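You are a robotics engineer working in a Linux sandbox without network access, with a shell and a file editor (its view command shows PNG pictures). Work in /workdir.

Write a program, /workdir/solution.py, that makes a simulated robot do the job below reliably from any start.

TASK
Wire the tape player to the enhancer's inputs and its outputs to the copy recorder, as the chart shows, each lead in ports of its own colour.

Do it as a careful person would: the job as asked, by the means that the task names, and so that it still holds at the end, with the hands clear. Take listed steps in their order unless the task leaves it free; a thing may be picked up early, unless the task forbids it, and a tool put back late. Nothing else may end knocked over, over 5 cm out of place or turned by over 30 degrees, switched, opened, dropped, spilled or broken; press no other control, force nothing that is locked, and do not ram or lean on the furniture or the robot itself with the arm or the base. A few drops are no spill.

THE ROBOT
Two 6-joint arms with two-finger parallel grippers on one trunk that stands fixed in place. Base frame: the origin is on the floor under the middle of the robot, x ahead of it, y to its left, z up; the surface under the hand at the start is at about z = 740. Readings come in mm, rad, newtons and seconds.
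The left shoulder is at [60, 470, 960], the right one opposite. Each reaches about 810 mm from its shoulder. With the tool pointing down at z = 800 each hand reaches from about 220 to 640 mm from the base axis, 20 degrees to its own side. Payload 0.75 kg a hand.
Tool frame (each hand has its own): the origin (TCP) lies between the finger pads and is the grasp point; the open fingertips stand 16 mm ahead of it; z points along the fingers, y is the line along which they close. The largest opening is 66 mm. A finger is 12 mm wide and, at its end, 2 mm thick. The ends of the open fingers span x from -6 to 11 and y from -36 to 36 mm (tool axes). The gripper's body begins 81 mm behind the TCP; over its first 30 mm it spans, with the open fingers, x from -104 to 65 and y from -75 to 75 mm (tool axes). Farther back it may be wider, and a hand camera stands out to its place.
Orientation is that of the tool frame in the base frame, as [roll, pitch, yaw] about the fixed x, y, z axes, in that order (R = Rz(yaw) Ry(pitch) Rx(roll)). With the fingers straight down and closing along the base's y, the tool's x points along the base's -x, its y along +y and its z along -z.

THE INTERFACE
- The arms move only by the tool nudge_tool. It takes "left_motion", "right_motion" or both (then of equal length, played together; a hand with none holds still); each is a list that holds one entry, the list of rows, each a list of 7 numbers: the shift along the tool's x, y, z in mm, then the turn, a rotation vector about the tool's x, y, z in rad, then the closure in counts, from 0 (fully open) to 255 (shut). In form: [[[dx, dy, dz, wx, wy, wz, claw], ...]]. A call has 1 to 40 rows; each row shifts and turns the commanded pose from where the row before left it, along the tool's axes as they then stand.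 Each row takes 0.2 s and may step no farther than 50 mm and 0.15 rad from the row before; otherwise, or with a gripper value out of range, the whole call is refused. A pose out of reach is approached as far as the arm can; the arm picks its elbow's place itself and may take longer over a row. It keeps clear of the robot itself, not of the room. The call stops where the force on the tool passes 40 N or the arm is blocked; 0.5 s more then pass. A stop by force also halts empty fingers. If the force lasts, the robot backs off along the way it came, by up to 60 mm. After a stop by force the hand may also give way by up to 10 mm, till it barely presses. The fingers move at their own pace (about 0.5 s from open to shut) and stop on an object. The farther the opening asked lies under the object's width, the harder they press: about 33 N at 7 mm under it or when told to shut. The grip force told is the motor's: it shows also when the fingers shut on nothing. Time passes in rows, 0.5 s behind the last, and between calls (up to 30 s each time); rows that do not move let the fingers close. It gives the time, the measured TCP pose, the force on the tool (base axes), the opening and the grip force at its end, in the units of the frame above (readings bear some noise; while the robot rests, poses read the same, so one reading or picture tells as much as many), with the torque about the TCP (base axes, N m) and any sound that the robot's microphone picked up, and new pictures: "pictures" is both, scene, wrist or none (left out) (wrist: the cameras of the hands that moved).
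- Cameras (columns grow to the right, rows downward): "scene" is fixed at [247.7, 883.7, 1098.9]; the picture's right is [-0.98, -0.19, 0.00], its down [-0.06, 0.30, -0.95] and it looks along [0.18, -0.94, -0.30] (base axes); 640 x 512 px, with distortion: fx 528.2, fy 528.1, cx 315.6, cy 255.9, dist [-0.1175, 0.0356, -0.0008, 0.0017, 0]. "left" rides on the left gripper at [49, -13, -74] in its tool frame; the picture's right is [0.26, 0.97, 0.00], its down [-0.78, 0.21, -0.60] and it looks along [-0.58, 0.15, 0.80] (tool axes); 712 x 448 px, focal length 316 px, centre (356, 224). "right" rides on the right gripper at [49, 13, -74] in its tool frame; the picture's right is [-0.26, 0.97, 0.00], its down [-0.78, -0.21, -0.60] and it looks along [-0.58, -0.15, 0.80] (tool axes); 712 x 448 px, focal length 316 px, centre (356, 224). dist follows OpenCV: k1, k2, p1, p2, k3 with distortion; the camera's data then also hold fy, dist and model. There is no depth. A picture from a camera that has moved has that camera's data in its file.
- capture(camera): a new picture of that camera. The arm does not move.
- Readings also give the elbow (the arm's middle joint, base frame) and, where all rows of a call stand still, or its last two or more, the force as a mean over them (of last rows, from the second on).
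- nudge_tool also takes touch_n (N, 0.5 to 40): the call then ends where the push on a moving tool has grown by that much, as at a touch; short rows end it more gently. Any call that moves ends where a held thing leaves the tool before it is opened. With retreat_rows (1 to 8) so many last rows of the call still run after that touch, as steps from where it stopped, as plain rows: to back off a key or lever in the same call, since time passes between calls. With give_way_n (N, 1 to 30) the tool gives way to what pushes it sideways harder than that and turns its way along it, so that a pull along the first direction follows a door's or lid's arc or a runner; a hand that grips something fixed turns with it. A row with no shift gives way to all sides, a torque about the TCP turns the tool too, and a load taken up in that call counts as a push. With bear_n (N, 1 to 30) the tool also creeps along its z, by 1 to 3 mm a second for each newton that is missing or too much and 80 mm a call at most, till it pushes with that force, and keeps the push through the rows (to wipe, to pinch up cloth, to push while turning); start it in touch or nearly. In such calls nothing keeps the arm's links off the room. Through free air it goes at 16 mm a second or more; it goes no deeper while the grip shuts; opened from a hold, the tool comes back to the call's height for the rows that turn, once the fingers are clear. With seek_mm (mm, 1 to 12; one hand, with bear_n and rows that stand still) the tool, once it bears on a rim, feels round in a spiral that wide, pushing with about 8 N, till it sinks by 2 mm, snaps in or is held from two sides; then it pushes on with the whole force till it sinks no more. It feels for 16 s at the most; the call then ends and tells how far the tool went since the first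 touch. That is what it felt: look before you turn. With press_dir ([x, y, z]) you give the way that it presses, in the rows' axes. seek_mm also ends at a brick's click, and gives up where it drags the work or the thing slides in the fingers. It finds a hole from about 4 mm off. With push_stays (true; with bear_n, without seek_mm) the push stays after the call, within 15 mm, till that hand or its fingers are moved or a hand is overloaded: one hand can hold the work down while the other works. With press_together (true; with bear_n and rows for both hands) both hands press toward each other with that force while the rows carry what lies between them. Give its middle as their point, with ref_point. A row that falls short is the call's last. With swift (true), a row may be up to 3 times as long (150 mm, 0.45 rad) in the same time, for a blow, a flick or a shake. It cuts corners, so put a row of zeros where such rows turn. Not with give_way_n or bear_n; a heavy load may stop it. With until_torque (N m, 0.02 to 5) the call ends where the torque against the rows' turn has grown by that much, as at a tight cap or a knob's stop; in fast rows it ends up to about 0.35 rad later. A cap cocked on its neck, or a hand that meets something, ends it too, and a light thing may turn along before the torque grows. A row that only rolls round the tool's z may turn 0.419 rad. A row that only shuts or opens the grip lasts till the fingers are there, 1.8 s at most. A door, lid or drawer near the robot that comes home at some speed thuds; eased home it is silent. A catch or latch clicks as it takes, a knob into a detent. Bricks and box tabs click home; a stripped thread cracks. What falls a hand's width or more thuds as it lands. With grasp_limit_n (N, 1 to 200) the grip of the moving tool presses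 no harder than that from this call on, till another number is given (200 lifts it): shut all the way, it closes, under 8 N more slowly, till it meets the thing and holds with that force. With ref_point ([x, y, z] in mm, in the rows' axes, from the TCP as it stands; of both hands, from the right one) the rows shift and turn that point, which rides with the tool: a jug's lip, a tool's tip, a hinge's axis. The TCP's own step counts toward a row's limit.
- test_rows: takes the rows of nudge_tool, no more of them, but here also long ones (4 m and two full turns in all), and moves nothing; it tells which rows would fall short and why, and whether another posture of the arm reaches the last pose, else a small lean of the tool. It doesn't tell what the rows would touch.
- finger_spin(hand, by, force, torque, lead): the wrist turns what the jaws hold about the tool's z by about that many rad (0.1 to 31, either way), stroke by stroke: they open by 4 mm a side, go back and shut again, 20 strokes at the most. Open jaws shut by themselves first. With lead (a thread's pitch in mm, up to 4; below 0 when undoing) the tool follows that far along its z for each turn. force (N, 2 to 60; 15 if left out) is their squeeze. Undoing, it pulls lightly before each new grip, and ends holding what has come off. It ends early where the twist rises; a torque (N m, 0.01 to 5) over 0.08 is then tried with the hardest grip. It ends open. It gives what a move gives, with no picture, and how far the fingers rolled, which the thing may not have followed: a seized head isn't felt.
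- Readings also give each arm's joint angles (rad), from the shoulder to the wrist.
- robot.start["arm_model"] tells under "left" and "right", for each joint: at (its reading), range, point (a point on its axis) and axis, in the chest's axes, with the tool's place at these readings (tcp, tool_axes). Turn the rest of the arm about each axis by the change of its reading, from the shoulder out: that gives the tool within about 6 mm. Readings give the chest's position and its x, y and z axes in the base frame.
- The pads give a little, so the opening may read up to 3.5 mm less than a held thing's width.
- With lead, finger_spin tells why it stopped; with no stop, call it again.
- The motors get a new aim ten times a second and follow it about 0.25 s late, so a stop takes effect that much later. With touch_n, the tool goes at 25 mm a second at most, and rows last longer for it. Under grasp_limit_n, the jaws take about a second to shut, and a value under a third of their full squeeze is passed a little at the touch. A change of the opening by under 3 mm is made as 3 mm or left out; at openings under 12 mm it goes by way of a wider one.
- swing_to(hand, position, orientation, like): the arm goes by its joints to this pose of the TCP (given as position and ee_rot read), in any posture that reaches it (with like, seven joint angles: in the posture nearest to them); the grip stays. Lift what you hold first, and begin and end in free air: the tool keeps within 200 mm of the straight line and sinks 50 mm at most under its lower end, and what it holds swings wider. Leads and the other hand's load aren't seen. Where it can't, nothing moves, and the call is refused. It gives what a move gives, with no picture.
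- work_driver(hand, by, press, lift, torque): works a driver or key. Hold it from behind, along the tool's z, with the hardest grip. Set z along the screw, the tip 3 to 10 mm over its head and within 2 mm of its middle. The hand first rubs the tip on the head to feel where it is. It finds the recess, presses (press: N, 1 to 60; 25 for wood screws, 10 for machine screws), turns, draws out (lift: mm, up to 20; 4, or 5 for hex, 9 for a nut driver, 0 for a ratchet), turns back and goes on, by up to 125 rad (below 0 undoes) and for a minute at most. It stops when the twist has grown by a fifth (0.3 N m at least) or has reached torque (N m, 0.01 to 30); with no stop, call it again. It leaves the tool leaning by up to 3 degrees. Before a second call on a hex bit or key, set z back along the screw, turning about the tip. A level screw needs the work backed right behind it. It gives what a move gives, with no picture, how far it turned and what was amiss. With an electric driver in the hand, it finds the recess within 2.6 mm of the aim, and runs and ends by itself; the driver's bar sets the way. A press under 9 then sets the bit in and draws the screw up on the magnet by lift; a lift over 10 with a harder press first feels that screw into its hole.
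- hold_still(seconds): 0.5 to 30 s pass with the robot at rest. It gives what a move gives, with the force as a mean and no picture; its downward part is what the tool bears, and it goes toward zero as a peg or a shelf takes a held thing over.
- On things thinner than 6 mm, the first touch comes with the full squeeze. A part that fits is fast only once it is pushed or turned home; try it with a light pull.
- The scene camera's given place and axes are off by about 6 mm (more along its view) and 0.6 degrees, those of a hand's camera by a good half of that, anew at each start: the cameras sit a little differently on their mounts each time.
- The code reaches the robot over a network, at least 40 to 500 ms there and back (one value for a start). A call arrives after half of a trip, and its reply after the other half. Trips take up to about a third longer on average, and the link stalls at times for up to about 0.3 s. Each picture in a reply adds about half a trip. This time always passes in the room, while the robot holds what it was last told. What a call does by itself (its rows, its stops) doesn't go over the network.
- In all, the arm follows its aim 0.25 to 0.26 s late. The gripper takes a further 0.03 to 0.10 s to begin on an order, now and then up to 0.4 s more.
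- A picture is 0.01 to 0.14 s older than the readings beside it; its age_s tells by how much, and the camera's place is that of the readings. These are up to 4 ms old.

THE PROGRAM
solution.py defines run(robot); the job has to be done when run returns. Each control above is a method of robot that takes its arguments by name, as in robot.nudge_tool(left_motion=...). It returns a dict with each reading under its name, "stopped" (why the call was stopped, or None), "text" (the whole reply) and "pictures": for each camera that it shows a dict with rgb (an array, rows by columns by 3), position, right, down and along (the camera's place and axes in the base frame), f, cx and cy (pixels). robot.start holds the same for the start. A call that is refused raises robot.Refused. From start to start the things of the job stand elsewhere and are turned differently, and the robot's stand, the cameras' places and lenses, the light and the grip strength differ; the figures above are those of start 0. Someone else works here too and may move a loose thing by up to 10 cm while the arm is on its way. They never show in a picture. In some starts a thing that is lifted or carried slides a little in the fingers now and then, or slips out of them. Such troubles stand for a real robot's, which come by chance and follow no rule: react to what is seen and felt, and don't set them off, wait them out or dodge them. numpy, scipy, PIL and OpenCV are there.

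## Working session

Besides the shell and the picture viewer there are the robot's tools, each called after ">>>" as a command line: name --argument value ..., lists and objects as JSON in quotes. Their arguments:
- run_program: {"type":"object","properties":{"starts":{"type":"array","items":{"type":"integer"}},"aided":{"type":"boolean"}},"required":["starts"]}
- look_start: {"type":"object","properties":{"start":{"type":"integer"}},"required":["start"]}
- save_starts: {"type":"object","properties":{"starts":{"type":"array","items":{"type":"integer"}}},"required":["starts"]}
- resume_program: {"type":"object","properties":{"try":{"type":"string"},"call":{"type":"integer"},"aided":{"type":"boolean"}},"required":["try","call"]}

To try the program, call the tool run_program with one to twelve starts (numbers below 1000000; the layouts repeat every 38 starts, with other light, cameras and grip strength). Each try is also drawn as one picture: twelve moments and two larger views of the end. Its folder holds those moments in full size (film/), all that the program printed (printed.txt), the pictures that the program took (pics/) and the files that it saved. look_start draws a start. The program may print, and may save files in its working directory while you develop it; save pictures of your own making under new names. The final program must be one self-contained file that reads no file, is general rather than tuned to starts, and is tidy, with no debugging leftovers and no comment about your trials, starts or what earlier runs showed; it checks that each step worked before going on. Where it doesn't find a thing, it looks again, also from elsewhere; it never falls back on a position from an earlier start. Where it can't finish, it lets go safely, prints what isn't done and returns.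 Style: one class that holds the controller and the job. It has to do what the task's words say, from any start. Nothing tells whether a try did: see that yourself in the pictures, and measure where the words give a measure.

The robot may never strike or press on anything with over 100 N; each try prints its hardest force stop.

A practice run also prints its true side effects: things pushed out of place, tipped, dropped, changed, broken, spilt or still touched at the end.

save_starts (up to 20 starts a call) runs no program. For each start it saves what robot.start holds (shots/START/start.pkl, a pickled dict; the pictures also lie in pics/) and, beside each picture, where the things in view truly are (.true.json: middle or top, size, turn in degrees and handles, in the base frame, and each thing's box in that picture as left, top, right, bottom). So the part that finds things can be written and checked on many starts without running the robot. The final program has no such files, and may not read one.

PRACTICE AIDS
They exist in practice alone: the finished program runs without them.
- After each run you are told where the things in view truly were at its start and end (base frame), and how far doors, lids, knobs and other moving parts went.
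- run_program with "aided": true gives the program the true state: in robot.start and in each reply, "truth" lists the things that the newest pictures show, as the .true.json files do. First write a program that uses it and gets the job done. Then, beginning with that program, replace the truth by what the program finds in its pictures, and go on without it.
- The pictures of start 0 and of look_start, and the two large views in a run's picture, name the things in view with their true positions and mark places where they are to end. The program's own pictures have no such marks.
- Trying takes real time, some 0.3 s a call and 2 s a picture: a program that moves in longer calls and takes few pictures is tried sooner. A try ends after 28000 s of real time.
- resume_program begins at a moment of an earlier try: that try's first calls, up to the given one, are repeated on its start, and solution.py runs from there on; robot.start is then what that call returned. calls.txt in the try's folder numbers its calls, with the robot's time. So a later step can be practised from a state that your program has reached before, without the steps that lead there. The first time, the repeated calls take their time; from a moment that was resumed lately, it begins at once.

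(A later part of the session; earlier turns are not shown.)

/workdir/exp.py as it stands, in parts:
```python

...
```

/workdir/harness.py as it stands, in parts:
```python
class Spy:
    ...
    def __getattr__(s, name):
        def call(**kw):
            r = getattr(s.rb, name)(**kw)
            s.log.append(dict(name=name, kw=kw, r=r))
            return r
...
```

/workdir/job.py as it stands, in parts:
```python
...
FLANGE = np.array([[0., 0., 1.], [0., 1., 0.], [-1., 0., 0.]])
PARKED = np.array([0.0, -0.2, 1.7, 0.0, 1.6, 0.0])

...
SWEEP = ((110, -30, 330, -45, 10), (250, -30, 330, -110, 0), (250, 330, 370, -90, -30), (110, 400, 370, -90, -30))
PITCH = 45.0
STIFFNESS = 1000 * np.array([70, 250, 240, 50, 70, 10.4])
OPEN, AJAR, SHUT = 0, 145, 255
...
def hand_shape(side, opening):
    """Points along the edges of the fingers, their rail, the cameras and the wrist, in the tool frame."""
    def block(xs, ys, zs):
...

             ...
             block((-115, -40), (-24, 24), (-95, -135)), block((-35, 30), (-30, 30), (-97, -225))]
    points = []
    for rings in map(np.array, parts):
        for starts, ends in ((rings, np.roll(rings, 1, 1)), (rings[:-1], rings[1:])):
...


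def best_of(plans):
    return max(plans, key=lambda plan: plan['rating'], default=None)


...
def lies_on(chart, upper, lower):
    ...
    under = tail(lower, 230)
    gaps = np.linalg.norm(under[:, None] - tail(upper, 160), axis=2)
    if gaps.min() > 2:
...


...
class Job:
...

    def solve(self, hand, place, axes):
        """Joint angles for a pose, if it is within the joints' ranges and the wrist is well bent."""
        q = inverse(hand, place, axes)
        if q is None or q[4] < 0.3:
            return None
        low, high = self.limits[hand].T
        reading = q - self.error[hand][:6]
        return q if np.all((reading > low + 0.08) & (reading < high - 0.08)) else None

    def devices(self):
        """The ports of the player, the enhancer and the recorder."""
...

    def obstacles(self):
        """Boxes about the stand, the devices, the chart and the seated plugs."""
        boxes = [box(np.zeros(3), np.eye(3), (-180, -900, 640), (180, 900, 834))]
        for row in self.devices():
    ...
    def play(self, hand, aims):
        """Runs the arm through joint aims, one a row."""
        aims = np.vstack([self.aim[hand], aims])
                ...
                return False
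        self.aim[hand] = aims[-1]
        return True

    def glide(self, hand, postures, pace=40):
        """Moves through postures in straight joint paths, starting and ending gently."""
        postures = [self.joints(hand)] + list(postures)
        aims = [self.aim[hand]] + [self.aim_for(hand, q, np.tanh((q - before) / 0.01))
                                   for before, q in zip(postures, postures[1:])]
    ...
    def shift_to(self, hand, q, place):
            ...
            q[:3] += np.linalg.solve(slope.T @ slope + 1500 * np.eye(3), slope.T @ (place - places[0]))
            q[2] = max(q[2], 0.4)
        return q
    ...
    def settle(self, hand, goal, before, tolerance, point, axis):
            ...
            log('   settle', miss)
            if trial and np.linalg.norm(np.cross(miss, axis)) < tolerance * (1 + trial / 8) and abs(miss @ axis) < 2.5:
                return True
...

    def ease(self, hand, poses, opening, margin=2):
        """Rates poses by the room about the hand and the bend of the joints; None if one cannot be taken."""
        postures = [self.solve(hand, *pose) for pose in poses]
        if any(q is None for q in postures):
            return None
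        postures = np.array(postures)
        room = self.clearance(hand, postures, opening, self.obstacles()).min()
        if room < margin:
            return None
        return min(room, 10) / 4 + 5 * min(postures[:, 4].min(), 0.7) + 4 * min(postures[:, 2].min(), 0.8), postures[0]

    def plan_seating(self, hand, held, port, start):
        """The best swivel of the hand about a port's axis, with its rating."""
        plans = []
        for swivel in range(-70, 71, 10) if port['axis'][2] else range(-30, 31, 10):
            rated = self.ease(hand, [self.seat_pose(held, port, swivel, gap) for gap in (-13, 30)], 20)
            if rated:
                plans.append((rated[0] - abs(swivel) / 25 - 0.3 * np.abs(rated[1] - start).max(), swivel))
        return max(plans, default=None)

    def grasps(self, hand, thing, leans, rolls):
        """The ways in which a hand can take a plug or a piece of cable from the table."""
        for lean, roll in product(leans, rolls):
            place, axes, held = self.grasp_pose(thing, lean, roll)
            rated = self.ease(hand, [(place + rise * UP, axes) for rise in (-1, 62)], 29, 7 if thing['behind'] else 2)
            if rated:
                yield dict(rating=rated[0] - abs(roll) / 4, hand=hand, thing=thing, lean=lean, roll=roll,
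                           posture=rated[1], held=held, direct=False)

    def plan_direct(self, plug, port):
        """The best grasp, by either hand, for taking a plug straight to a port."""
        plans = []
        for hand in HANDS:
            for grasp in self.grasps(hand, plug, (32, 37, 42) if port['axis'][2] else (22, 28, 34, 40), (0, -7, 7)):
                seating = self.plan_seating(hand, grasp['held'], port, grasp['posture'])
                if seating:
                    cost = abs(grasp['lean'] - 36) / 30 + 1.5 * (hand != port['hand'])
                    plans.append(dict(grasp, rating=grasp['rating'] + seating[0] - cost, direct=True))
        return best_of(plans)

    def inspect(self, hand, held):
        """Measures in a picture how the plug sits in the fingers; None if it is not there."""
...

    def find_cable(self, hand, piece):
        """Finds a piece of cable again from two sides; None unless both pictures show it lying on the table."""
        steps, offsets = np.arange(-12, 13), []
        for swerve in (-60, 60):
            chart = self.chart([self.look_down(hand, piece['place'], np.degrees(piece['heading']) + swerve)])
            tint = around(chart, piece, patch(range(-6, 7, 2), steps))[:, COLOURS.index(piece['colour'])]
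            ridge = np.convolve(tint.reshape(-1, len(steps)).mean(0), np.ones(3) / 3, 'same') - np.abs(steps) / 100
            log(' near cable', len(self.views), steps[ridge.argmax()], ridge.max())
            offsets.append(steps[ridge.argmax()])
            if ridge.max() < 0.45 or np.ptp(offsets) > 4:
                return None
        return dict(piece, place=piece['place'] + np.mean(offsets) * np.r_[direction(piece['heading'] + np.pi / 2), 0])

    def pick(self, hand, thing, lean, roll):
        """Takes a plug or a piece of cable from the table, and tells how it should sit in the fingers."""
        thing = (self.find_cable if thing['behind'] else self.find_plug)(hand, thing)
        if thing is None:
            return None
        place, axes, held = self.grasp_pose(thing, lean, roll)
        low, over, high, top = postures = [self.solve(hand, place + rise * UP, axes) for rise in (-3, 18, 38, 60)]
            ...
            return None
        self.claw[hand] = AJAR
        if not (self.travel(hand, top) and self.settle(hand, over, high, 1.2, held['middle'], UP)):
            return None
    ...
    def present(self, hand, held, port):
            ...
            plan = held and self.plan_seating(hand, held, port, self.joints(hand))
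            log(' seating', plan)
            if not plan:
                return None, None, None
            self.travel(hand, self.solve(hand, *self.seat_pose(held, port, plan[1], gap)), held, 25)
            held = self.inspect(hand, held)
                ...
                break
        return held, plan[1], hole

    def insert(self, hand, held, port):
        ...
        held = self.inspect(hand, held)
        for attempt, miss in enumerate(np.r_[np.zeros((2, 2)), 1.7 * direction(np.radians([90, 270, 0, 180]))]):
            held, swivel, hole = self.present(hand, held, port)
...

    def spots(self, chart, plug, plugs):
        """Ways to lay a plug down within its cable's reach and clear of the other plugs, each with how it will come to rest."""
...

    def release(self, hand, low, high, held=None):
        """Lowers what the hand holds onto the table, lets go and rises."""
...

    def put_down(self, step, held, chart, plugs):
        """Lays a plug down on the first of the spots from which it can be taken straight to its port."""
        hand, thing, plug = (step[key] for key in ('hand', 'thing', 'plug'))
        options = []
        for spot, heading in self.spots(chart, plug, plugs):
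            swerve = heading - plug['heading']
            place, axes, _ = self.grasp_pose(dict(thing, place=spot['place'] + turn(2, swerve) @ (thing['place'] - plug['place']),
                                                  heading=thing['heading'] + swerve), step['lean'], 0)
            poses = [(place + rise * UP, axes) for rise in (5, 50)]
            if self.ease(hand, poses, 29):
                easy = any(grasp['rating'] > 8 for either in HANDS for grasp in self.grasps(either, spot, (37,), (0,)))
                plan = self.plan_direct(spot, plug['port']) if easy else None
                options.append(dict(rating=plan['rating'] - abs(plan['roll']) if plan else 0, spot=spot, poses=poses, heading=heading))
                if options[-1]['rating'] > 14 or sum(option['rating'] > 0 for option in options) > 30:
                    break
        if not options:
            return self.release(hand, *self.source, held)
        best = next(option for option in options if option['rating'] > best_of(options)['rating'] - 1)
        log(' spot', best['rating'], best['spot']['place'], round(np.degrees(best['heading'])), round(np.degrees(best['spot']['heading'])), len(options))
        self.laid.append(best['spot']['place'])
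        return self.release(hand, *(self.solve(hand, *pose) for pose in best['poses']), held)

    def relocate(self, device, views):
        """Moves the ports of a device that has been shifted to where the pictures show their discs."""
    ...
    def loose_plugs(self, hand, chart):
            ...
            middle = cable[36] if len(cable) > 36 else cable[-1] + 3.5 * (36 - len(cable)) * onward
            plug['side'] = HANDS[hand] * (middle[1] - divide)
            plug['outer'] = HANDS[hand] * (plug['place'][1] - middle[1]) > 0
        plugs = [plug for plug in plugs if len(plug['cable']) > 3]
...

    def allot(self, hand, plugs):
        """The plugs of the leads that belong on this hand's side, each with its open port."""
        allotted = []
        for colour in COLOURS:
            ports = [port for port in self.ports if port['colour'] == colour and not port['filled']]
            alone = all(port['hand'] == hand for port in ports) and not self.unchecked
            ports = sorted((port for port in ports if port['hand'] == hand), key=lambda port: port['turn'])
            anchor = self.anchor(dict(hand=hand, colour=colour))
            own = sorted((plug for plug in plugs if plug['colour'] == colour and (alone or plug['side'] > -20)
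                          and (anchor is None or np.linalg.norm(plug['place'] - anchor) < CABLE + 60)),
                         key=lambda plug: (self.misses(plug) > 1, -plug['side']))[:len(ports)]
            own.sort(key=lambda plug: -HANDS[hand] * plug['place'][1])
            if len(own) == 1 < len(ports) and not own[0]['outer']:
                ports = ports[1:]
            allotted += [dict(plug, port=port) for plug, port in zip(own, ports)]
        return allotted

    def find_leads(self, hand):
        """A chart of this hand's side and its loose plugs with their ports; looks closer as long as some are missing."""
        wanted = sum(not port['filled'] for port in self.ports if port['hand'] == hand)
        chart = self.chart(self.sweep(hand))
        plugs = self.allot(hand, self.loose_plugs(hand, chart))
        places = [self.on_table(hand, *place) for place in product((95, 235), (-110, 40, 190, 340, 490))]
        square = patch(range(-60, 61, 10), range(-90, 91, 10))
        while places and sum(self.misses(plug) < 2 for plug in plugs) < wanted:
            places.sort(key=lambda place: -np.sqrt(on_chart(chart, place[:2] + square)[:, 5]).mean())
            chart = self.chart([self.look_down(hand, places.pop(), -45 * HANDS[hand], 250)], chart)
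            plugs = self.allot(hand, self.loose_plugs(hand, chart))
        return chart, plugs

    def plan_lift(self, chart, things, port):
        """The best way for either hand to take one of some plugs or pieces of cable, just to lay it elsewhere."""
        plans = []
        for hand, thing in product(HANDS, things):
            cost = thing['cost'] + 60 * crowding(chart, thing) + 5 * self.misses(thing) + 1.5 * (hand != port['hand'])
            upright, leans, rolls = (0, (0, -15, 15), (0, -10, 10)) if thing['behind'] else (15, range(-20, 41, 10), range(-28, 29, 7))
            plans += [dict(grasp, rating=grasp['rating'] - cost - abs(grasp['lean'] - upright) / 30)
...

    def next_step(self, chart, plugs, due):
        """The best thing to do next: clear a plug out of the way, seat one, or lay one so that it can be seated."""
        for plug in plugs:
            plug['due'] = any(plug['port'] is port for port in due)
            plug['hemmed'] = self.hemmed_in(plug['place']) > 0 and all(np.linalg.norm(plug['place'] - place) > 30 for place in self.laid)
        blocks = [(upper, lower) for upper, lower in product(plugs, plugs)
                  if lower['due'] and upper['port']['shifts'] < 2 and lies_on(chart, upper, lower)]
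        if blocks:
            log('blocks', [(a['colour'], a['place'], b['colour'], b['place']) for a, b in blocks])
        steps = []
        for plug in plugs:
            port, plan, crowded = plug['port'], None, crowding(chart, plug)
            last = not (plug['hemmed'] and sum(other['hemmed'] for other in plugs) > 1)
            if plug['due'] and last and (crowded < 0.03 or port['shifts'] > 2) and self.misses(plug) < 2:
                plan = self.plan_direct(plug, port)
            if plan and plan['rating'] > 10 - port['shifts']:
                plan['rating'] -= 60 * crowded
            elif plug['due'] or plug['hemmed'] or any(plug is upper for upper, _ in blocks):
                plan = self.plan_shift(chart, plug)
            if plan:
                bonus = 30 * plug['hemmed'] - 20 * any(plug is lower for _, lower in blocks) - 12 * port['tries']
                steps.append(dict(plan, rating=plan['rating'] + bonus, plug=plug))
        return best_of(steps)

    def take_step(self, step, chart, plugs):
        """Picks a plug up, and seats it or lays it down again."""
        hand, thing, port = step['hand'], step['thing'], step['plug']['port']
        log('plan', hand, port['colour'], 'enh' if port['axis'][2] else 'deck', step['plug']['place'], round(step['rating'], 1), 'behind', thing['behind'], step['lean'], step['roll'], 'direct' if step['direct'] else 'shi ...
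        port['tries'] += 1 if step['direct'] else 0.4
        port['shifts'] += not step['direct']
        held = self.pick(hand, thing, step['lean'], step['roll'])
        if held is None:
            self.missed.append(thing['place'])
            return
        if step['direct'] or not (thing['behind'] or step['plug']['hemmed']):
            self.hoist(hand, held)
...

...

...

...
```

```bash
cd /workdir; cat > ed27.py <<'E'
s=open('old/job_v26.py').read()
def rep(a,b,n=1):
    global s
    assert s.count(a)==n,(s.count(a),a)
    s=s.replace(a,b)
def between(a,b,new):
    global s
    i=s.index(a); j=s.index(b,i)
    s=s[:i]+new+s[j:]
rep('''"""Points along the edges of the fingers,''','''"""Points on the sides of the fingers,''')
between("    points = []\n    for rings in map(np.array, parts):","def best_of",'''    def spread(a, b):
        return np.linspace(a, b, 2 + int(np.abs(b - a).max() / 14))

    rings = [ring for part in map(np.array, parts) for a, b in zip(part, part[1:]) for ring in spread(a, b)]
    return np.vstack([spread(a, b)[:-1] for ring in rings for a, b in zip(ring, np.roll(ring, 1, 0))])


''')
rep("tail(upper, 160)","tail(upper, 100)")
between("    def solve(self","    def devices",'''    def solve(self, hand, place, axes):
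        """Joint angles for a pose, if they are within their ranges and the arm is neither folded nor its wrist straight or flipped."""
        q = inverse(hand, place, axes)
        if q is None or q[2] > ELBOW[1] or abs(q[3]) > 2.3 or q[4] < 0.3:
            return None
        low, high = self.limits[hand].T
        reading = q - self.error[hand][:6]
        return q if np.all((reading > low + 0.05) & (reading < high - 0.05)) else None

''')
rep("PARKED = ","ELBOW = (0.4, 2.75)\nPARKED = ")
rep("q[2] = max(q[2], 0.4)","q[2] = np.clip(q[2], *ELBOW)")
rep("(-180, -900, 640), (180, 900, 834)","(-190, -900, 640), (190, 900, 843)")
rep('''        self.aim[hand] = aims[-1]
        return True
''','''        self.aim[hand] = aims[-1]
        if np.abs(self.reading(hand) - aims[-1]).max() > 0.25:
            log('    ! lost track', self.reading(hand), aims[-1])
            self.swing(hand, self.aim_for(hand, self.joints(hand)))
            return False
        return True
''')
rep('''"""Runs the arm through joint aims, one a row."""''','''"""Runs the arm through joint aims, one a row, and tells whether it got there."""''')
rep('''            if trial and np.linalg.norm(np.cross(miss, axis))''','''            if np.linalg.norm(miss) > 35:
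                return False
            if trial and np.linalg.norm(np.cross(miss, axis))''')
between("    def ease(self","    def inspect",'''    def ease(self, hand, poses, opening, margin=2):
        """Rates poses by the room about the hand and the bend of the joints; None if one cannot be taken."""
        postures = [self.solve(hand, *pose) for pose in poses]
        if any(q is None for q in postures):
            return None
        postures = np.array(postures)
        room = self.clearance(hand, postures, opening, self.obstacles()).min()
        if room < margin - 3 or np.ptp(postures, axis=0).max() > 2:
            return None
        bend = 5 * min(postures[:, 4].min(), 0.7) + 4 * min(postures[:, 2].min(), 0.8) - 5 * max(np.abs(postures[:, 5]).max() - 2.8, 0)
        return dict(rating=min(room, 10) / 4 + 1.5 * min(room - margin, 0) + bend, hand=hand, postures=postures)

    def plan_seating(self, hand, held, port, start):
        """The best swivel of the hand about a port's axis."""
        plans = []
        for swivel in range(-70, 71, 5) if port['axis'][2] else range(-30, 31, 10):
            plan = self.ease(hand, [self.seat_pose(held, port, swivel, gap) for gap in (-13, 30)], 20)
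            if plan:
                cost = abs(swivel) / 25 + 0.3 * np.abs(plan['postures'][0] - start).max()
                plans.append(dict(plan, rating=plan['rating'] - cost, swivel=swivel))
        return best_of(plans)

    def seatings(self, port):
        """The hands and leans of the grasp that suit a port even if the plug slips, rated against the best of them."""
        plug, leans, options = dict(colour=port['colour'], place=LYING * UP, heading=0), np.arange(17, 48, 5), []
        for hand in HANDS:
            plans = [self.plan_seating(hand, self.grasp_pose(plug, lean, 0)[2], port, PARKED) for lean in leans]
            ratings = np.convolve([plan['rating'] if plan else -1 for plan in plans], np.ones(3) / 3, 'valid')
            cost = 1.5 * (hand != port['hand']) + 1.2 * port['tries'].count(hand)
            options += [dict(plan, rating=rating - cost - abs(lean - 36) / 30, lean=lean)
                        for plan, rating, lean in zip(plans[1:], ratings, leans[1:]) if plan]
        options = [dict(option, rating=option['rating'] - best_of(options)['rating']) for option in options]
        return [option for option in options if option['rating'] > -3 - port['tries'].count('shift')]

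    def grasps(self, hand, thing, leans, rolls, skews=(0,)):
        """The ways in which a hand can take a plug or a piece of cable; fingers set askew turn it in line as they shut."""
        for lean, roll, skew in product(leans, rolls, skews):
            place, axes, held = self.grasp_pose(dict(thing, heading=thing['heading'] + np.radians(skew)), lean, roll)
            plan = self.ease(hand, [(place + rise * UP, axes) for rise in (-3, 18, 38, 60)], 29, 7 if thing['behind'] else 1)
            if plan:
                yield dict(plan, rating=plan['rating'] - abs(roll) / 4 - abs(skew) / 10, thing=thing, lean=lean, roll=roll,
                           held=held, direct=False, skew=skew)

    def plan_direct(self, plug, seatings):
        """The best grasp for taking a plug straight to its port."""
        return best_of(dict(grasp, direct=True, rating=grasp['rating'] + seating['rating']
                            - 0.3 * np.abs(grasp['postures'][0] - seating['postures'][0]).max())
                       for seating in seatings for grasp in self.grasps(seating['hand'], plug, [seating['lean']], (0, -7, 7), SKEWS))

''')
rep("PITCH = 45.0\n","SKEWS = (0, -10, 10, -20, 20)\nPITCH = 45.0\n")
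between("    def find_cable","        self.claw[hand] = AJAR\n        if not (self.travel(hand, top)",'''    def find_cable(self, hand, piece):
        """Finds a free piece of cable again in a picture taken along it from close by; None if there is none."""
        chart = self.chart([self.look_down(hand, piece['place'], np.degrees(piece['heading']))])
        near = [dict(other, rating=-np.linalg.norm(other['place'] - piece['place']) - 300 * crowding(chart, other))
                for other in find_pieces(chart, piece['colour'])
                if np.linalg.norm(other['place'] - piece['place']) < 25 and np.cos(other['heading'] - piece['heading']) > 0.8]
        log(' near cable', len(self.views), [(p['place'] - piece['place'], round(np.degrees(p['heading'] - piece['heading'])), round(p['rating'])) for p in near])
        return best_of(other for other in near if other['rating'] > -45)

    def pick(self, hand, thing, lean, roll):
        """Takes a plug or a piece of cable from the table, and tells how it should sit in the fingers."""
        thing = (self.find_cable if thing['behind'] else self.find_plug)(hand, thing)
        grasp = thing and best_of(self.grasps(hand, thing, [lean], (roll, roll - 4, roll + 4), SKEWS))
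        if not grasp:
            return None
        log('  grasp', round(grasp['rating'], 1), 'roll', grasp['roll'], 'skew', grasp['skew'], grasp['postures'][0])
        low, over, high, top = grasp['postures']
        held, place = grasp['held'], forward(hand, low)[0] + 3 * UP
''')
rep("            log(' seating', plan)\n","            log(' seating', plan and (round(plan['rating'], 1), plan['swivel']))\n")
rep("port, plan[1], gap)), held, 25)","port, plan['swivel'], gap)), held, 25)")
rep("return held, plan[1], hole","return held, plan['swivel'], hole")
rep("enumerate(np.r_[np.zeros((2, 2)), 1.7 * direction(np.radians([90, 270, 0, 180]))])","enumerate(((0.2, 0), (0.9, 0), (1.9, 0), (0, 1.7), (0, -1.7), (-1.5, 0)))")
between("    def spots(self","    def release",'''    def spots(self, chart, plug, plugs, seatings):
        """Ways to lay a plug down with its cable at ease, clear of other leads and in reach, each with how it will come to rest."""
        port, side = plug['port'], HANDS[plug['port']['hand']]
        deck, anchor = self.rows[0 if side > 0 else 3][1]['place'], self.anchor(port)
        tints = chart[..., :3].max(2)
        cv2.circle(tints, np.int32(plug['place'][:2] - CHART_CORNER)[::-1].tolist(), 20, 0, -1)
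        bare = cv2.distanceTransform(np.uint8((tints < 0.3) & (chart[..., 4] > 0)), cv2.DIST_L2, 3)
        places = patch(np.arange(max(280, deck[0] - 235), deck[0] - 60, 15), deck[1] + side * np.arange(-380, 171, 15))
        costs = (np.linalg.norm(places - plug['place'][:2], axis=1) / 60 - np.minimum(on_chart(bare, places), 35) / 8
                 + np.maximum(self.hemmed_in(places) + 25, 0) / 8)
        outward = places - (plug['cable'][:40][-1] if anchor is None else anchor[:2] - [60, 0])
        if anchor is not None:
            span = np.linalg.norm(places - anchor[:2], axis=1)
            costs += np.maximum(span - 0.85 * CABLE, 0) / 2 + np.maximum(0.67 * CABLE - span, 0) / 5
        courses = places[:, None] - unit(outward)[:, None] * np.arange(-20, 181, 20)[:, None]
        for other in plugs:
            if other['colour'] != plug['colour']:
                gaps = np.linalg.norm(courses[:, :, None] - tail(other, 230)[::10], axis=3).min((1, 2))
                costs += (4 if other['port'] and other['port']['turn'] < port['turn'] else 1) * ramp(-gaps, -45, -15)
        natural = np.radians(90 * side * (-1 if port['axis'][2] else 1))
        choices = []
        for heading in natural + np.radians(range(-90, 91, 18)):
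            bends = (np.arctan2(outward[:, 1], outward[:, 0]) - heading + np.pi) % (2 * np.pi) - np.pi
            rests = heading + 0.35 * bends
            bending = np.abs(bends) / 2 + (anchor is not None) * 5 * np.maximum(np.abs(bends) - 0.5, 0)
            reaching = np.min([np.maximum(np.linalg.norm(places - 120 * direction(rests) - SHOULDER[:2] * [1, HANDS[seating['hand']]], axis=1)
                                          - 555, 0) / 8 - seating['rating'] for seating in seatings], 0, initial=20)
            turning = abs(heading - natural) - np.cos(heading - plug['heading'])
            choices += [(cost, *place, heading, rest) for cost, place, rest in zip(costs + bending + reaching + turning, places, rests)]
        for _, x, y, heading, rest in sorted(choices):
            yield dict(colour=plug['colour'], place=np.array([x, y, LYING]), heading=rest, behind=0, cost=_), heading

''')
between("    def put_down(self","    def relocate",'''    def put_down(self, step, held, chart, plugs):
        """Lays a plug down on a spot from which it can best be taken straight to its port."""
        hand, thing, plug = (step[key] for key in ('hand', 'thing', 'plug'))
        seatings, options = self.seatings(plug['port']), []
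        for spot, heading in self.spots(chart, plug, plugs, seatings):
            if options and (len(options) > 50 or 8.5 - spot['cost'] < best_of(options)['rating']):
                break
            swerve = heading - plug['heading']
            place, axes, _ = self.grasp_pose(dict(thing, place=spot['place'] + turn(2, swerve) @ (thing['place'] - plug['place']),
                                                  heading=thing['heading'] + swerve), step['lean'], 0)
            laying = self.ease(hand, [(place + rise * UP, axes) for rise in (5, 50)], 29, 6)
            if laying:
                plan = self.plan_direct(spot, seatings)
                options.append(dict(laying, rating=(plan['rating'] if plan else -3) - spot['cost'], spot=spot, heading=heading, plan=plan))
        if not options:
            return self.release(hand, *self.source, held)
        best = best_of(options)
        log(' spot', round(best['spot']['cost'], 1), best['plan'] and (best['plan']['hand'], round(best['plan']['rating'], 1)), best['spot']['place'], round(np.degrees(best['heading'])), round(np.degrees(best['spot']['heading'])), len(options))
        self.laid.append(best['spot']['place'])
        return self.release(hand, *best['postures'], held)

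''')
between("    def allot(self","    def plan_lift",'''    def allot(self, hand, plugs):
        """Gives an open port to each plug whose lead belongs on this hand's side."""
        def belongs(plug):
            if anchor is not None and np.linalg.norm(plug['place'] - anchor) > CABLE + 60:
                return False
            astray = anchor is not None and np.linalg.norm(plug['cable'][-1] - anchor[:2]) + 5 * len(plug['cable']) > CABLE + 200
            return alone or plug['side'] > -20 and not astray

        for colour in COLOURS:
            ports = [port for port in self.ports if port['colour'] == colour and not port['filled']]
            alone = all(port['hand'] == hand for port in ports) and not self.unchecked
            ports = sorted((port for port in ports if port['hand'] == hand), key=lambda port: port['turn'])
            anchor = self.anchor(dict(hand=hand, colour=colour))
            own = sorted((plug for plug in plugs if plug['colour'] == colour and belongs(plug)),
                         key=lambda plug: (self.misses(plug) > 1, -plug['side']))[:len(ports)]
            own.sort(key=lambda plug: -HANDS[hand] * plug['place'][1])
            if len(own) == 1 < len(ports) and not own[0]['outer']:
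                ports = ports[1:]
            for plug, port in zip(own, ports):
                plug['port'] = port
        return plugs

    def find_leads(self, hand):
        """A chart of this hand's side and the loose plugs in it; looks closer as long as some are missing."""
        wanted = sum(not port['filled'] for port in self.ports if port['hand'] == hand)
        chart = self.chart(self.sweep(hand))
        plugs = self.allot(hand, self.loose_plugs(hand, chart))
        places = [self.on_table(hand, *place) for place in product((95, 235), (-110, 40, 190, 340, 490))]
        square = patch(range(-60, 61, 10), range(-90, 91, 10))
        while places and sum(self.misses(plug) < 2 for plug in plugs if plug['port']) < wanted:
            places.sort(key=lambda place: -np.sqrt(on_chart(chart, place[:2] + square)[:, 5]).mean())
            chart = self.chart([self.look_down(hand, places.pop(), -45 * HANDS[hand], 250)], chart)
            plugs = self.allot(hand, self.loose_plugs(hand, chart))
        return chart, plugs

''')
rep("            plug['side'] = HANDS[hand] * (middle[1] - divide)\n","            plug['port'], plug['side'] = None, HANDS[hand] * (middle[1] - divide)\n")
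between("    def next_step","    def wire",'''    def next_step(self, chart, plugs, due):
        """The best thing to do next: clear a plug out of the way, seat one, or lay one so that it can be seated."""
        for plug in plugs:
            plug['due'] = any(plug['port'] is port for port in due)
            plug['hemmed'] = self.hemmed_in(plug['place']) > 0 and all(np.linalg.norm(plug['place'] - place) > 30 for place in self.laid)
        blocks = [(upper, lower) for upper, lower in product(plugs, plugs) if lower['due']
                  and (upper['due'] or lower['port']['turn'] and len(upper['port']['tries']) < 2) and lies_on(chart, upper, lower)]
        if blocks:
            log('blocks', [(a['colour'], a['place'], b['colour'], b['place']) for a, b in blocks])
        steps = []
        for plug in plugs:
            port, plan, crowded = plug['port'], None, crowding(chart, plug)
            shifts = port['tries'].count('shift')
            last = not (plug['hemmed'] and sum(other['hemmed'] for other in plugs) > 1)
            if plug['due'] and last and (crowded < 0.03 or shifts > 1) and self.misses(plug) < 2:
                plan = self.plan_direct(plug, self.seatings(port))
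            if plan and plan['rating'] > 2.5 - shifts:
                plan['rating'] += 8 - 60 * crowded
            elif plug['due'] or plug['hemmed'] or any(plug is upper for upper, _ in blocks):
                plan = self.plan_shift(chart, plug)
            else:
                continue
            if plan:
                bonus = 30 * plug['hemmed'] - 20 * any(plug is lower for _, lower in blocks) - 6 * len(port['tries'])
                steps.append(dict(plan, rating=plan['rating'] + bonus, plug=plug))
        return best_of(steps)

    def take_step(self, step, chart, plugs):
        """Picks a plug up, and seats it or lays it down again."""
        hand, thing, plug, port = step['hand'], step['thing'], step['plug'], step['plug']['port']
        log('plan', hand, port['colour'], 'enh' if port['axis'][2] else 'deck', step['plug']['place'], round(step['rating'], 1), 'behind', thing['behind'], step['lean'], step['roll'], 'direct' if step['direct'] else 'shift')
        port['tries'].append(hand if step['direct'] else 'shift' if plug['due'] else 'clear')
        held = self.pick(hand, thing, step['lean'], step['roll'])
        if held is None:
            self.missed.append(thing['place'])
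            return
        if step['direct'] or not (thing['behind'] or plug['hemmed']):
            self.hoist(hand, held)
        if not (step['direct'] and self.insert(hand, held, port)) and self.state[hand + '_grip_width'] > 0.7:
            self.put_down(step, held, chart, plugs)

    def draw_out(self, chart, plugs, port):
        """Pulls a lead whose plug cannot be found or taken toward the open table, by the farthest part of its cable."""
        side, anchor = HANDS[port['hand']], self.anchor(port)
        middle = self.rows[0 if side > 0 else 3][1]['place'] * [1, 1, 0] + [-170, -100 * side, TABLE + 2]
        foreign = [tail(plug, CABLE) for plug in plugs if plug['colour'] == port['colour'] and not plug['port']]
        pieces = [dict(piece, cost=-np.linalg.norm(piece['place'] - (middle if anchor is None else anchor)) / 25)
                  for piece in find_pieces(chart, port['colour']) if self.hemmed_in(piece['place']) < 60
                  and side * (piece['place'] - self.on_table(port['hand'], 0, 0))[1] > 0
                  and all(np.linalg.norm(course - piece['place'][:2], axis=1).min() > 25 for course in foreign)]
        plan = self.plan_lift(chart, pieces, port)
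        port['tries'] += ['draw'] * (1 if plan else 4)
        if plan is None:
            log('no plan')
            return
        hand, piece = plan['hand'], plan['thing']
        log('draw', hand, port['colour'], piece['place'], round(np.degrees(piece['heading'])), plan['lean'], plan['roll'], len(pieces))
        held = self.pick(hand, piece, plan['lean'], plan['roll'])
        if held is None:
            self.missed.append(piece['place'])
            return
        for length in range(100, 0, -20):
            goal = piece['place'] + length * unit(middle - piece['place'])
            if anchor is not None:
                goal = anchor + unit(goal - anchor) * min(np.linalg.norm(goal - anchor), np.linalg.norm(piece['place'] - anchor) + 20)
            place, axes, _ = self.grasp_pose(dict(piece, place=np.r_[goal[:2], TABLE + 2]), plan['lean'], 0)
            laying = self.ease(hand, [(place + rise * UP, axes) for rise in (5, 50)], 29, 6)
            if laying:
                return self.release(hand, *laying['postures'], held)
        return self.release(hand, *self.source, held)

    def due(self, hand):
        """The open ports on a hand's side whose turn it is."""
        ports = [port for port in self.ports if port['hand'] == hand and not port['filled'] and len(port['tries']) < 10]
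        return [port for port in ports if port['turn'] == min(other['turn'] for other in ports)]

''')
rep('''        for port in deck + enhancer:
            port.update(tries=0, shifts=0)
''','''        for port in deck + enhancer:
            port['tries'] = []
''')
rep("step = self.next_step(chart, plugs, due)","step = self.next_step(chart, [plug for plug in plugs if plug['port']], due)")
rep("self.draw_out(chart, min(due, key=lambda port: port['tries']))","self.draw_out(chart, plugs, min(due, key=lambda port: len(port['tries'])))")
rep("                for hand in 2 * list(HANDS):\n","                nearer_first = sorted(HANDS, key=lambda hand: -HANDS[hand] * self.on_table(hand, 0, 0)[1])\n                for hand in 2 * nearer_first:\n")
open('job.py','w').write(s)
E
python3 ed27.py && python3 -c "
import job; print(len(job.hand_shape(1,29)))"
sed -i "s/for p in j.ports: p.update(filled=False,tries=0,shifts=0)/for p in j.ports: p.update(filled=False,tries=[])/" mom.py
cat > t3.py <<'E'
from mom import *
job.log=lambda *a:print('     ',*a) if a[0]!='plugs' else 0
run=sys.argv[1]; lo,hi=int(sys.argv[2]),int(sys.argv[3])
for j,hand,a,b,l in moments(run):
    n=int(l.split()[0])
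    if not lo<=n<=hi: continue
    print(l.replace(' 746.5',''))
    t=time.time(); ch=j.chart(j.views[a-int(sys.argv[4]):b]); P=j.allot(hand,j.loose_plugs(hand,ch)); t1=time.time()
    st=j.next_step(ch,[p for p in P if p['port']],j.due(hand)); t2=time.time()
    if st:
        print('   ->',st['hand'],st['plug']['colour'],st['plug']['place'][:2].round(),round(np.degrees(st['plug']['heading'])),round(st['rating'],1),st['direct'],st['thing']['behind'],st['lean'],st['roll'],st['skew'])
        j.release=lambda *a:None; j.source=(0,0)
        if not st['direct']: j.put_down(st,st['held'],ch,P)
    else:
        j.pick=lambda *a:{}; j.release=lambda h,lo,hi,held:print('   release',forward(h,lo)[0]); j.source=(0,0)
        j.draw_out(ch,P,j.due(hand)[0])
    print('   time',round(t1-t,1),round(t2-t1,1),round(time.time()-t2,1))
E
python3 t3.py 027_start67 0 420 4
```

```text
584
64 plan left white enh [512.3  50.2] 34.7 behind 0 0 14 shift
   -> left white [512.  50.] 259 34.7 False 0 0 14 0
       spot -3.9 ('left', np.float64(7.7)) [458.21  43.83 746.5 ] -90 -93 9
   time 5.9 1.7 1.4
88 plan left red deck [306.2 327.6] 16.7 behind 0 40 0 direct
   -> left yellow [369. 269.] 94 16.8 True 0 37 0 0
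   time 5.9 1.5 0.0
125 plan left yellow deck [367.8 269.4] 16.3 behind 0 40 0 direct
   -> left yellow [368. 269.] 94 16.8 True 0 37 0 0
   time 5.6 1.2 0.0
162 plan left white deck [576.7 388.7] 8.4 behind 0 -10 0 shift
   -> left white [577. 389.] 76 8.4 False 0 -10 0 0
       spot -2.8 ('left', np.float64(8.4)) [458.21 358.83 746.5 ] 90 112 3
   time 5.4 0.7 1.0
186 plan left white deck [444.7 363.5] 11.8 behind 0 34 0 direct
   -> left white [445. 363.] 91 16.9 True 0 37 0 0
   time 5.0 0.3 0.0
221 plan left white enh [477.4  36.6] 4.2 behind 0 20 0 shift
   -> left white [477.  37.] 316 14.8 True 0 32 0 0
   time 4.8 0.5 0.0
245 plan left white enh [318.8 -33.8] -0.6 behind 0 10 0 shift
   -> left white [319. -34.] 276 15.0 True 0 32 0 0
   time 5.2 0.5 0.0
271 plan right white enh [333.  -55.8] -4.2 behind 0 37 7 direct
   -> left white [333. -56.] 285 14.9 True 0 32 0 0
   time 5.1 0.7 0.0
285 plan left white enh [332.6 -55.3] -22.2 behind 38 0 0 shift
   -> left white [333. -55.] 285 14.9 True 0 32 0 0
   time 5.4 0.9 0.0
310 plan left white enh [285.2 -49.5] -22.2 behind 0 10 0 shift
   -> left white [285. -50.] 273 15.0 True 0 32 0 0
   time 4.9 0.5 0.0
334 plan left red enh [247.4 -13.5] 9.0 behind 0 10 0 shift
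      blocks [('red', array([247.38, -13.53, 746.5 ]), 'white', array([322.6 , -41.95, 746.5 ]))]
   -> left red [247. -14.] 220 9.0 False 0 20 0 0
       spot 5.4 ('right', np.float64(7.7)) [ 323.21 -106.17  746.5 ] -90 -101 3
   time 4.7 1.7 0.9
358 plan left red enh [300.6 -92.8] 4.2 behind 0 20 0 shift
      blocks [('red', array([300.58, -92.78, 746.5 ]), 'white', array([323.57, -42.43, 746.5 ]))]
   -> left red [301. -93.] 254 9.0 False 0 20 0 0
       spot 3.6 ('right', np.float64(7.7)) [ 323.21 -106.17  746.5 ] -90 -101 3
   time 5.2 2.7 0.9
382 plan right white enh [325.8 -39.4] -24.3 behind 0 37 0 direct
   -> left white [326. -39.] 305 13.7 True 0 32 0 10
   time 5.9 0.5 0.0
```

```bash
cd /workdir; (python3 t3.py 027_start60 380 560 4 > v/o1.txt 2>&1 &) ; python3 t3.py 027_start65 230 520 4 > v/o2.txt 2>&1; sleep 5; cat v/o1.txt v/o2.txt | grep -v time | cut -c1-130
```

```text
391 plan right red enh [507.  -39.7] 27.0 behind 0 -10 0 shift
   -> right red [507. -40.] 234 36.1 False 0 -20 0 0
       spot -0.9 ('right', np.float64(8.0)) [ 400.11 -136.32  746.5 ] -72 -83 1
416 plan right red enh [475.1 -38.1] -9.7 behind 0 -20 -7 shift
   -> right red [475. -38.] 229 4.1 False 0 -10 -7 0
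       spot -1.1 ('right', np.float64(8.0)) [ 400.11 -136.32  746.5 ] -72 -83 1
443 plan right red enh [447.9 -20.4] -12.3 behind 0 -10 0 shift
   -> right red [448. -20.] 206 6.9 False 0 -10 0 0
       spot -0.8 ('right', np.float64(8.0)) [ 400.11 -136.32  746.5 ] -72 -83 17
472 plan left red enh [499.9 -19.6] 18.6 behind 0 32 0 direct
   -> left red [500. -20.] 317 43.8 True 0 32 0 0
497 plan left red enh [499.7 -21.7] 6.6 behind 0 32 0 direct
   -> left red [500. -22.] 314 43.8 True 0 32 0 0
522 plan left red enh [495.8  -8.1] -5.5 behind 0 32 0 direct
   -> left red [496.  -8.] 307 43.7 True 0 32 0 0
547 plan left red enh [502.  -15.9] -17.4 behind 0 32 0 direct
   -> left red [502. -16.] 313 43.8 True 0 32 0 0
247 plan left yellow enh [207.6 107.8] 3.8 behind 0 20 -21 shift
      blocks [('yellow', array([207.58, 107.82, 746.5 ]), 'white', array([364.74,  90.87, 746.5 ]))]
   -> left yellow [208. 108.] 250 1.8 False 0 20 -21 0
       spot 0.5 ('left', np.float64(8.2)) [295.    76.38 746.5 ] -108 -108 16
271 plan left white enh [365.9  90.1] 4.0 behind 0 10 0 shift
   -> left white [366.  90.] 312 12.4 True 0 37 0 20
315 plan left white enh [353.3  50.7] 5.1 behind 0 37 0 direct
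   -> left white [353.  51.] 282 14.5 True 0 42 0 0
371 draw left yellow [224. 343. 742.] 160 15 0 56
      draw left yellow [224. 343. 742.] 160 15 0 58
   release [263.17 250.11 763.04]
403 draw left yellow [234. 338. 742.] 320 -15 0 56
      draw left yellow [224. 343. 742.] 160 15 0 60
   release [263.17 250.11 763.04]
435 draw left yellow [284. 286. 742.] 20 -15 0 54
      draw left yellow [284. 286. 742.] 20 -15 0 56
   release [304.36 223.56 761.23]
469 draw left yellow [296. 289. 742.] 190 15 0 58
      draw left yellow [224. 343. 742.] 160 15 0 56
   release [263.17 250.11 763.04]
503 draw left yellow [314. 293. 742.] 190 15 0 58
      draw left yellow [224. 343. 742.] 160 15 0 58
   release [263.17 250.11 763.04]
```

```bash
cd /workdir; cat > t17.py <<'E'
from cov2 import *
for run in sys.argv[1:]:
    j=Lite('runs/'+run); j.orient_ports()
    for p in j.ports: p.update(filled=False,tries=[])
    print(run)
    for hand in sorted(HANDS,key=lambda hand:-HANDS[hand]*j.on_table(hand,0,0)[1]):
        for port in sorted((p for p in j.ports if p['hand']==hand),key=lambda p:p['turn']):
            S=j.seatings(port)
            if port['turn'] or len(S)<4: print('  ',hand[0],port['colour'][0],port['turn'],' '.join(f"{s['hand'][0]}{s['lean']}/{s['swivel']}:{s['rating']:.1f}" for s in S))
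            port['filled']=True
E
python3 t17.py 027_start60 027_start67 026_start77 024_start48 027_start49
```

```text
027_start60
   r w 1 r32/10:-0.1 r37/15:0.0 r42/15:-0.1
   r r 2 r32/5:-0.1 r37/10:0.0 r42/10:-0.1
   r y 3 r32/5:-0.1 r37/5:0.0 r42/5:-0.1
   l w 1 l32/0:-0.1 l37/0:0.0 l42/0:-0.1
   l y 2 l27/10:-3.0 l32/10:-0.1 l37/10:0.0 l42/10:-0.3 r32/0:-1.2 r37/-5:-1.1 r42/-5:-1.4
   l r 3 l32/25:-1.8 l37/30:-2.6 r32/0:-0.2 r37/0:0.0 r42/0:-0.1
027_start67
   r w 1 r32/10:-0.1 r37/15:0.0 r42/15:-0.1
   r r 2 r32/10:-0.1 r37/10:0.0 r42/10:-0.1
   r y 3 r32/5:-0.2 r37/5:0.0 r42/5:-0.1
   l w 1 l32/0:0.0 l37/0:-0.1 l42/5:-0.6
   l y 2 l37/15:-2.3 l42/20:-0.5 r27/-5:-2.9 r32/-5:0.0 r37/-5:-0.0 r42/-10:-0.4
   l r 3 r32/0:-0.1 r37/0:0.0 r42/0:-0.1
026_start77
   r w 1 r32/10:-0.1 r37/15:0.0 r42/15:-0.1
   r r 2 r32/10:-0.1 r37/10:0.0 r42/10:-0.1
   r y 3 r32/5:-0.1 r37/5:0.0 r42/5:-0.1
   l w 1 l32/0:-0.1 l37/0:0.0 l42/0:-0.1 r32/-5:-1.9 r37/-5:-1.8 r42/-5:-2.0
   l y 2 l27/10:-2.9 l32/10:0.0 l37/10:-0.0 l42/10:-0.5 r32/0:-1.0 r37/0:-0.9 r42/0:-1.0
   l r 3 r32/0:-0.2 r37/0:0.0 r42/0:-0.1
024_start48
   r w 1 r27/0:-2.9 r32/10:-0.0 r37/15:0.0 r42/20:-0.2
   r r 2 r32/5:-0.1 r37/10:0.0 r42/15:-0.2
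   r y 3 r32/0:-0.1 r37/5:0.0 r42/10:-0.1
   l w 1 l32/0:-0.2 l37/0:0.0 l42/0:-0.1 r32/0:-1.6 r37/0:-1.5 r42/0:-1.6
   l y 2 l27/10:-3.0 l32/10:-0.0 l37/10:0.0 l42/15:-0.4 r32/0:-1.1 r37/0:-0.9 r42/0:-1.0
   l r 3 l32/30:-2.6 r32/0:-0.2 r37/0:0.0 r42/5:-0.1
027_start49
   l w 1 l32/-5:-0.1 l37/-10:0.0 l42/-10:-0.1
   l y 2 l32/-5:-0.1 l37/-5:0.0 l42/-5:-0.1
   l r 3 l32/0:-0.1 l37/0:0.0 l42/0:-0.1
   r w 1 r32/0:-0.2 r37/0:0.0 r42/0:-0.1
   r r 2 l32/10:-2.1 l37/10:-2.1 l42/15:-2.5 r32/0:-0.1 r37/0:0.0 r42/-5:-0.3
   r y 3 l32/0:-0.3 l37/0:-0.2 l42/0:-0.3 r27/-15:-2.7 r32/-15:-0.0 r37/-15:0.0 r42/-20:-0.5
```

```bash
cd /workdir; python3 - <<'E'
s=open('harness.py').read()
if 'cap' not in s:
    s=s.replace("            r = getattr(s.rb, name)(**kw)\n","            assert len(s.log) < 1200, 'cap'\n            r = getattr(s.rb, name)(**kw)\n")
    open('harness.py','w').write(s)
E
cp job.py old/job_v27.py; cat job.py harness.py exp.py > solution.py
```

```text
(no output)
```

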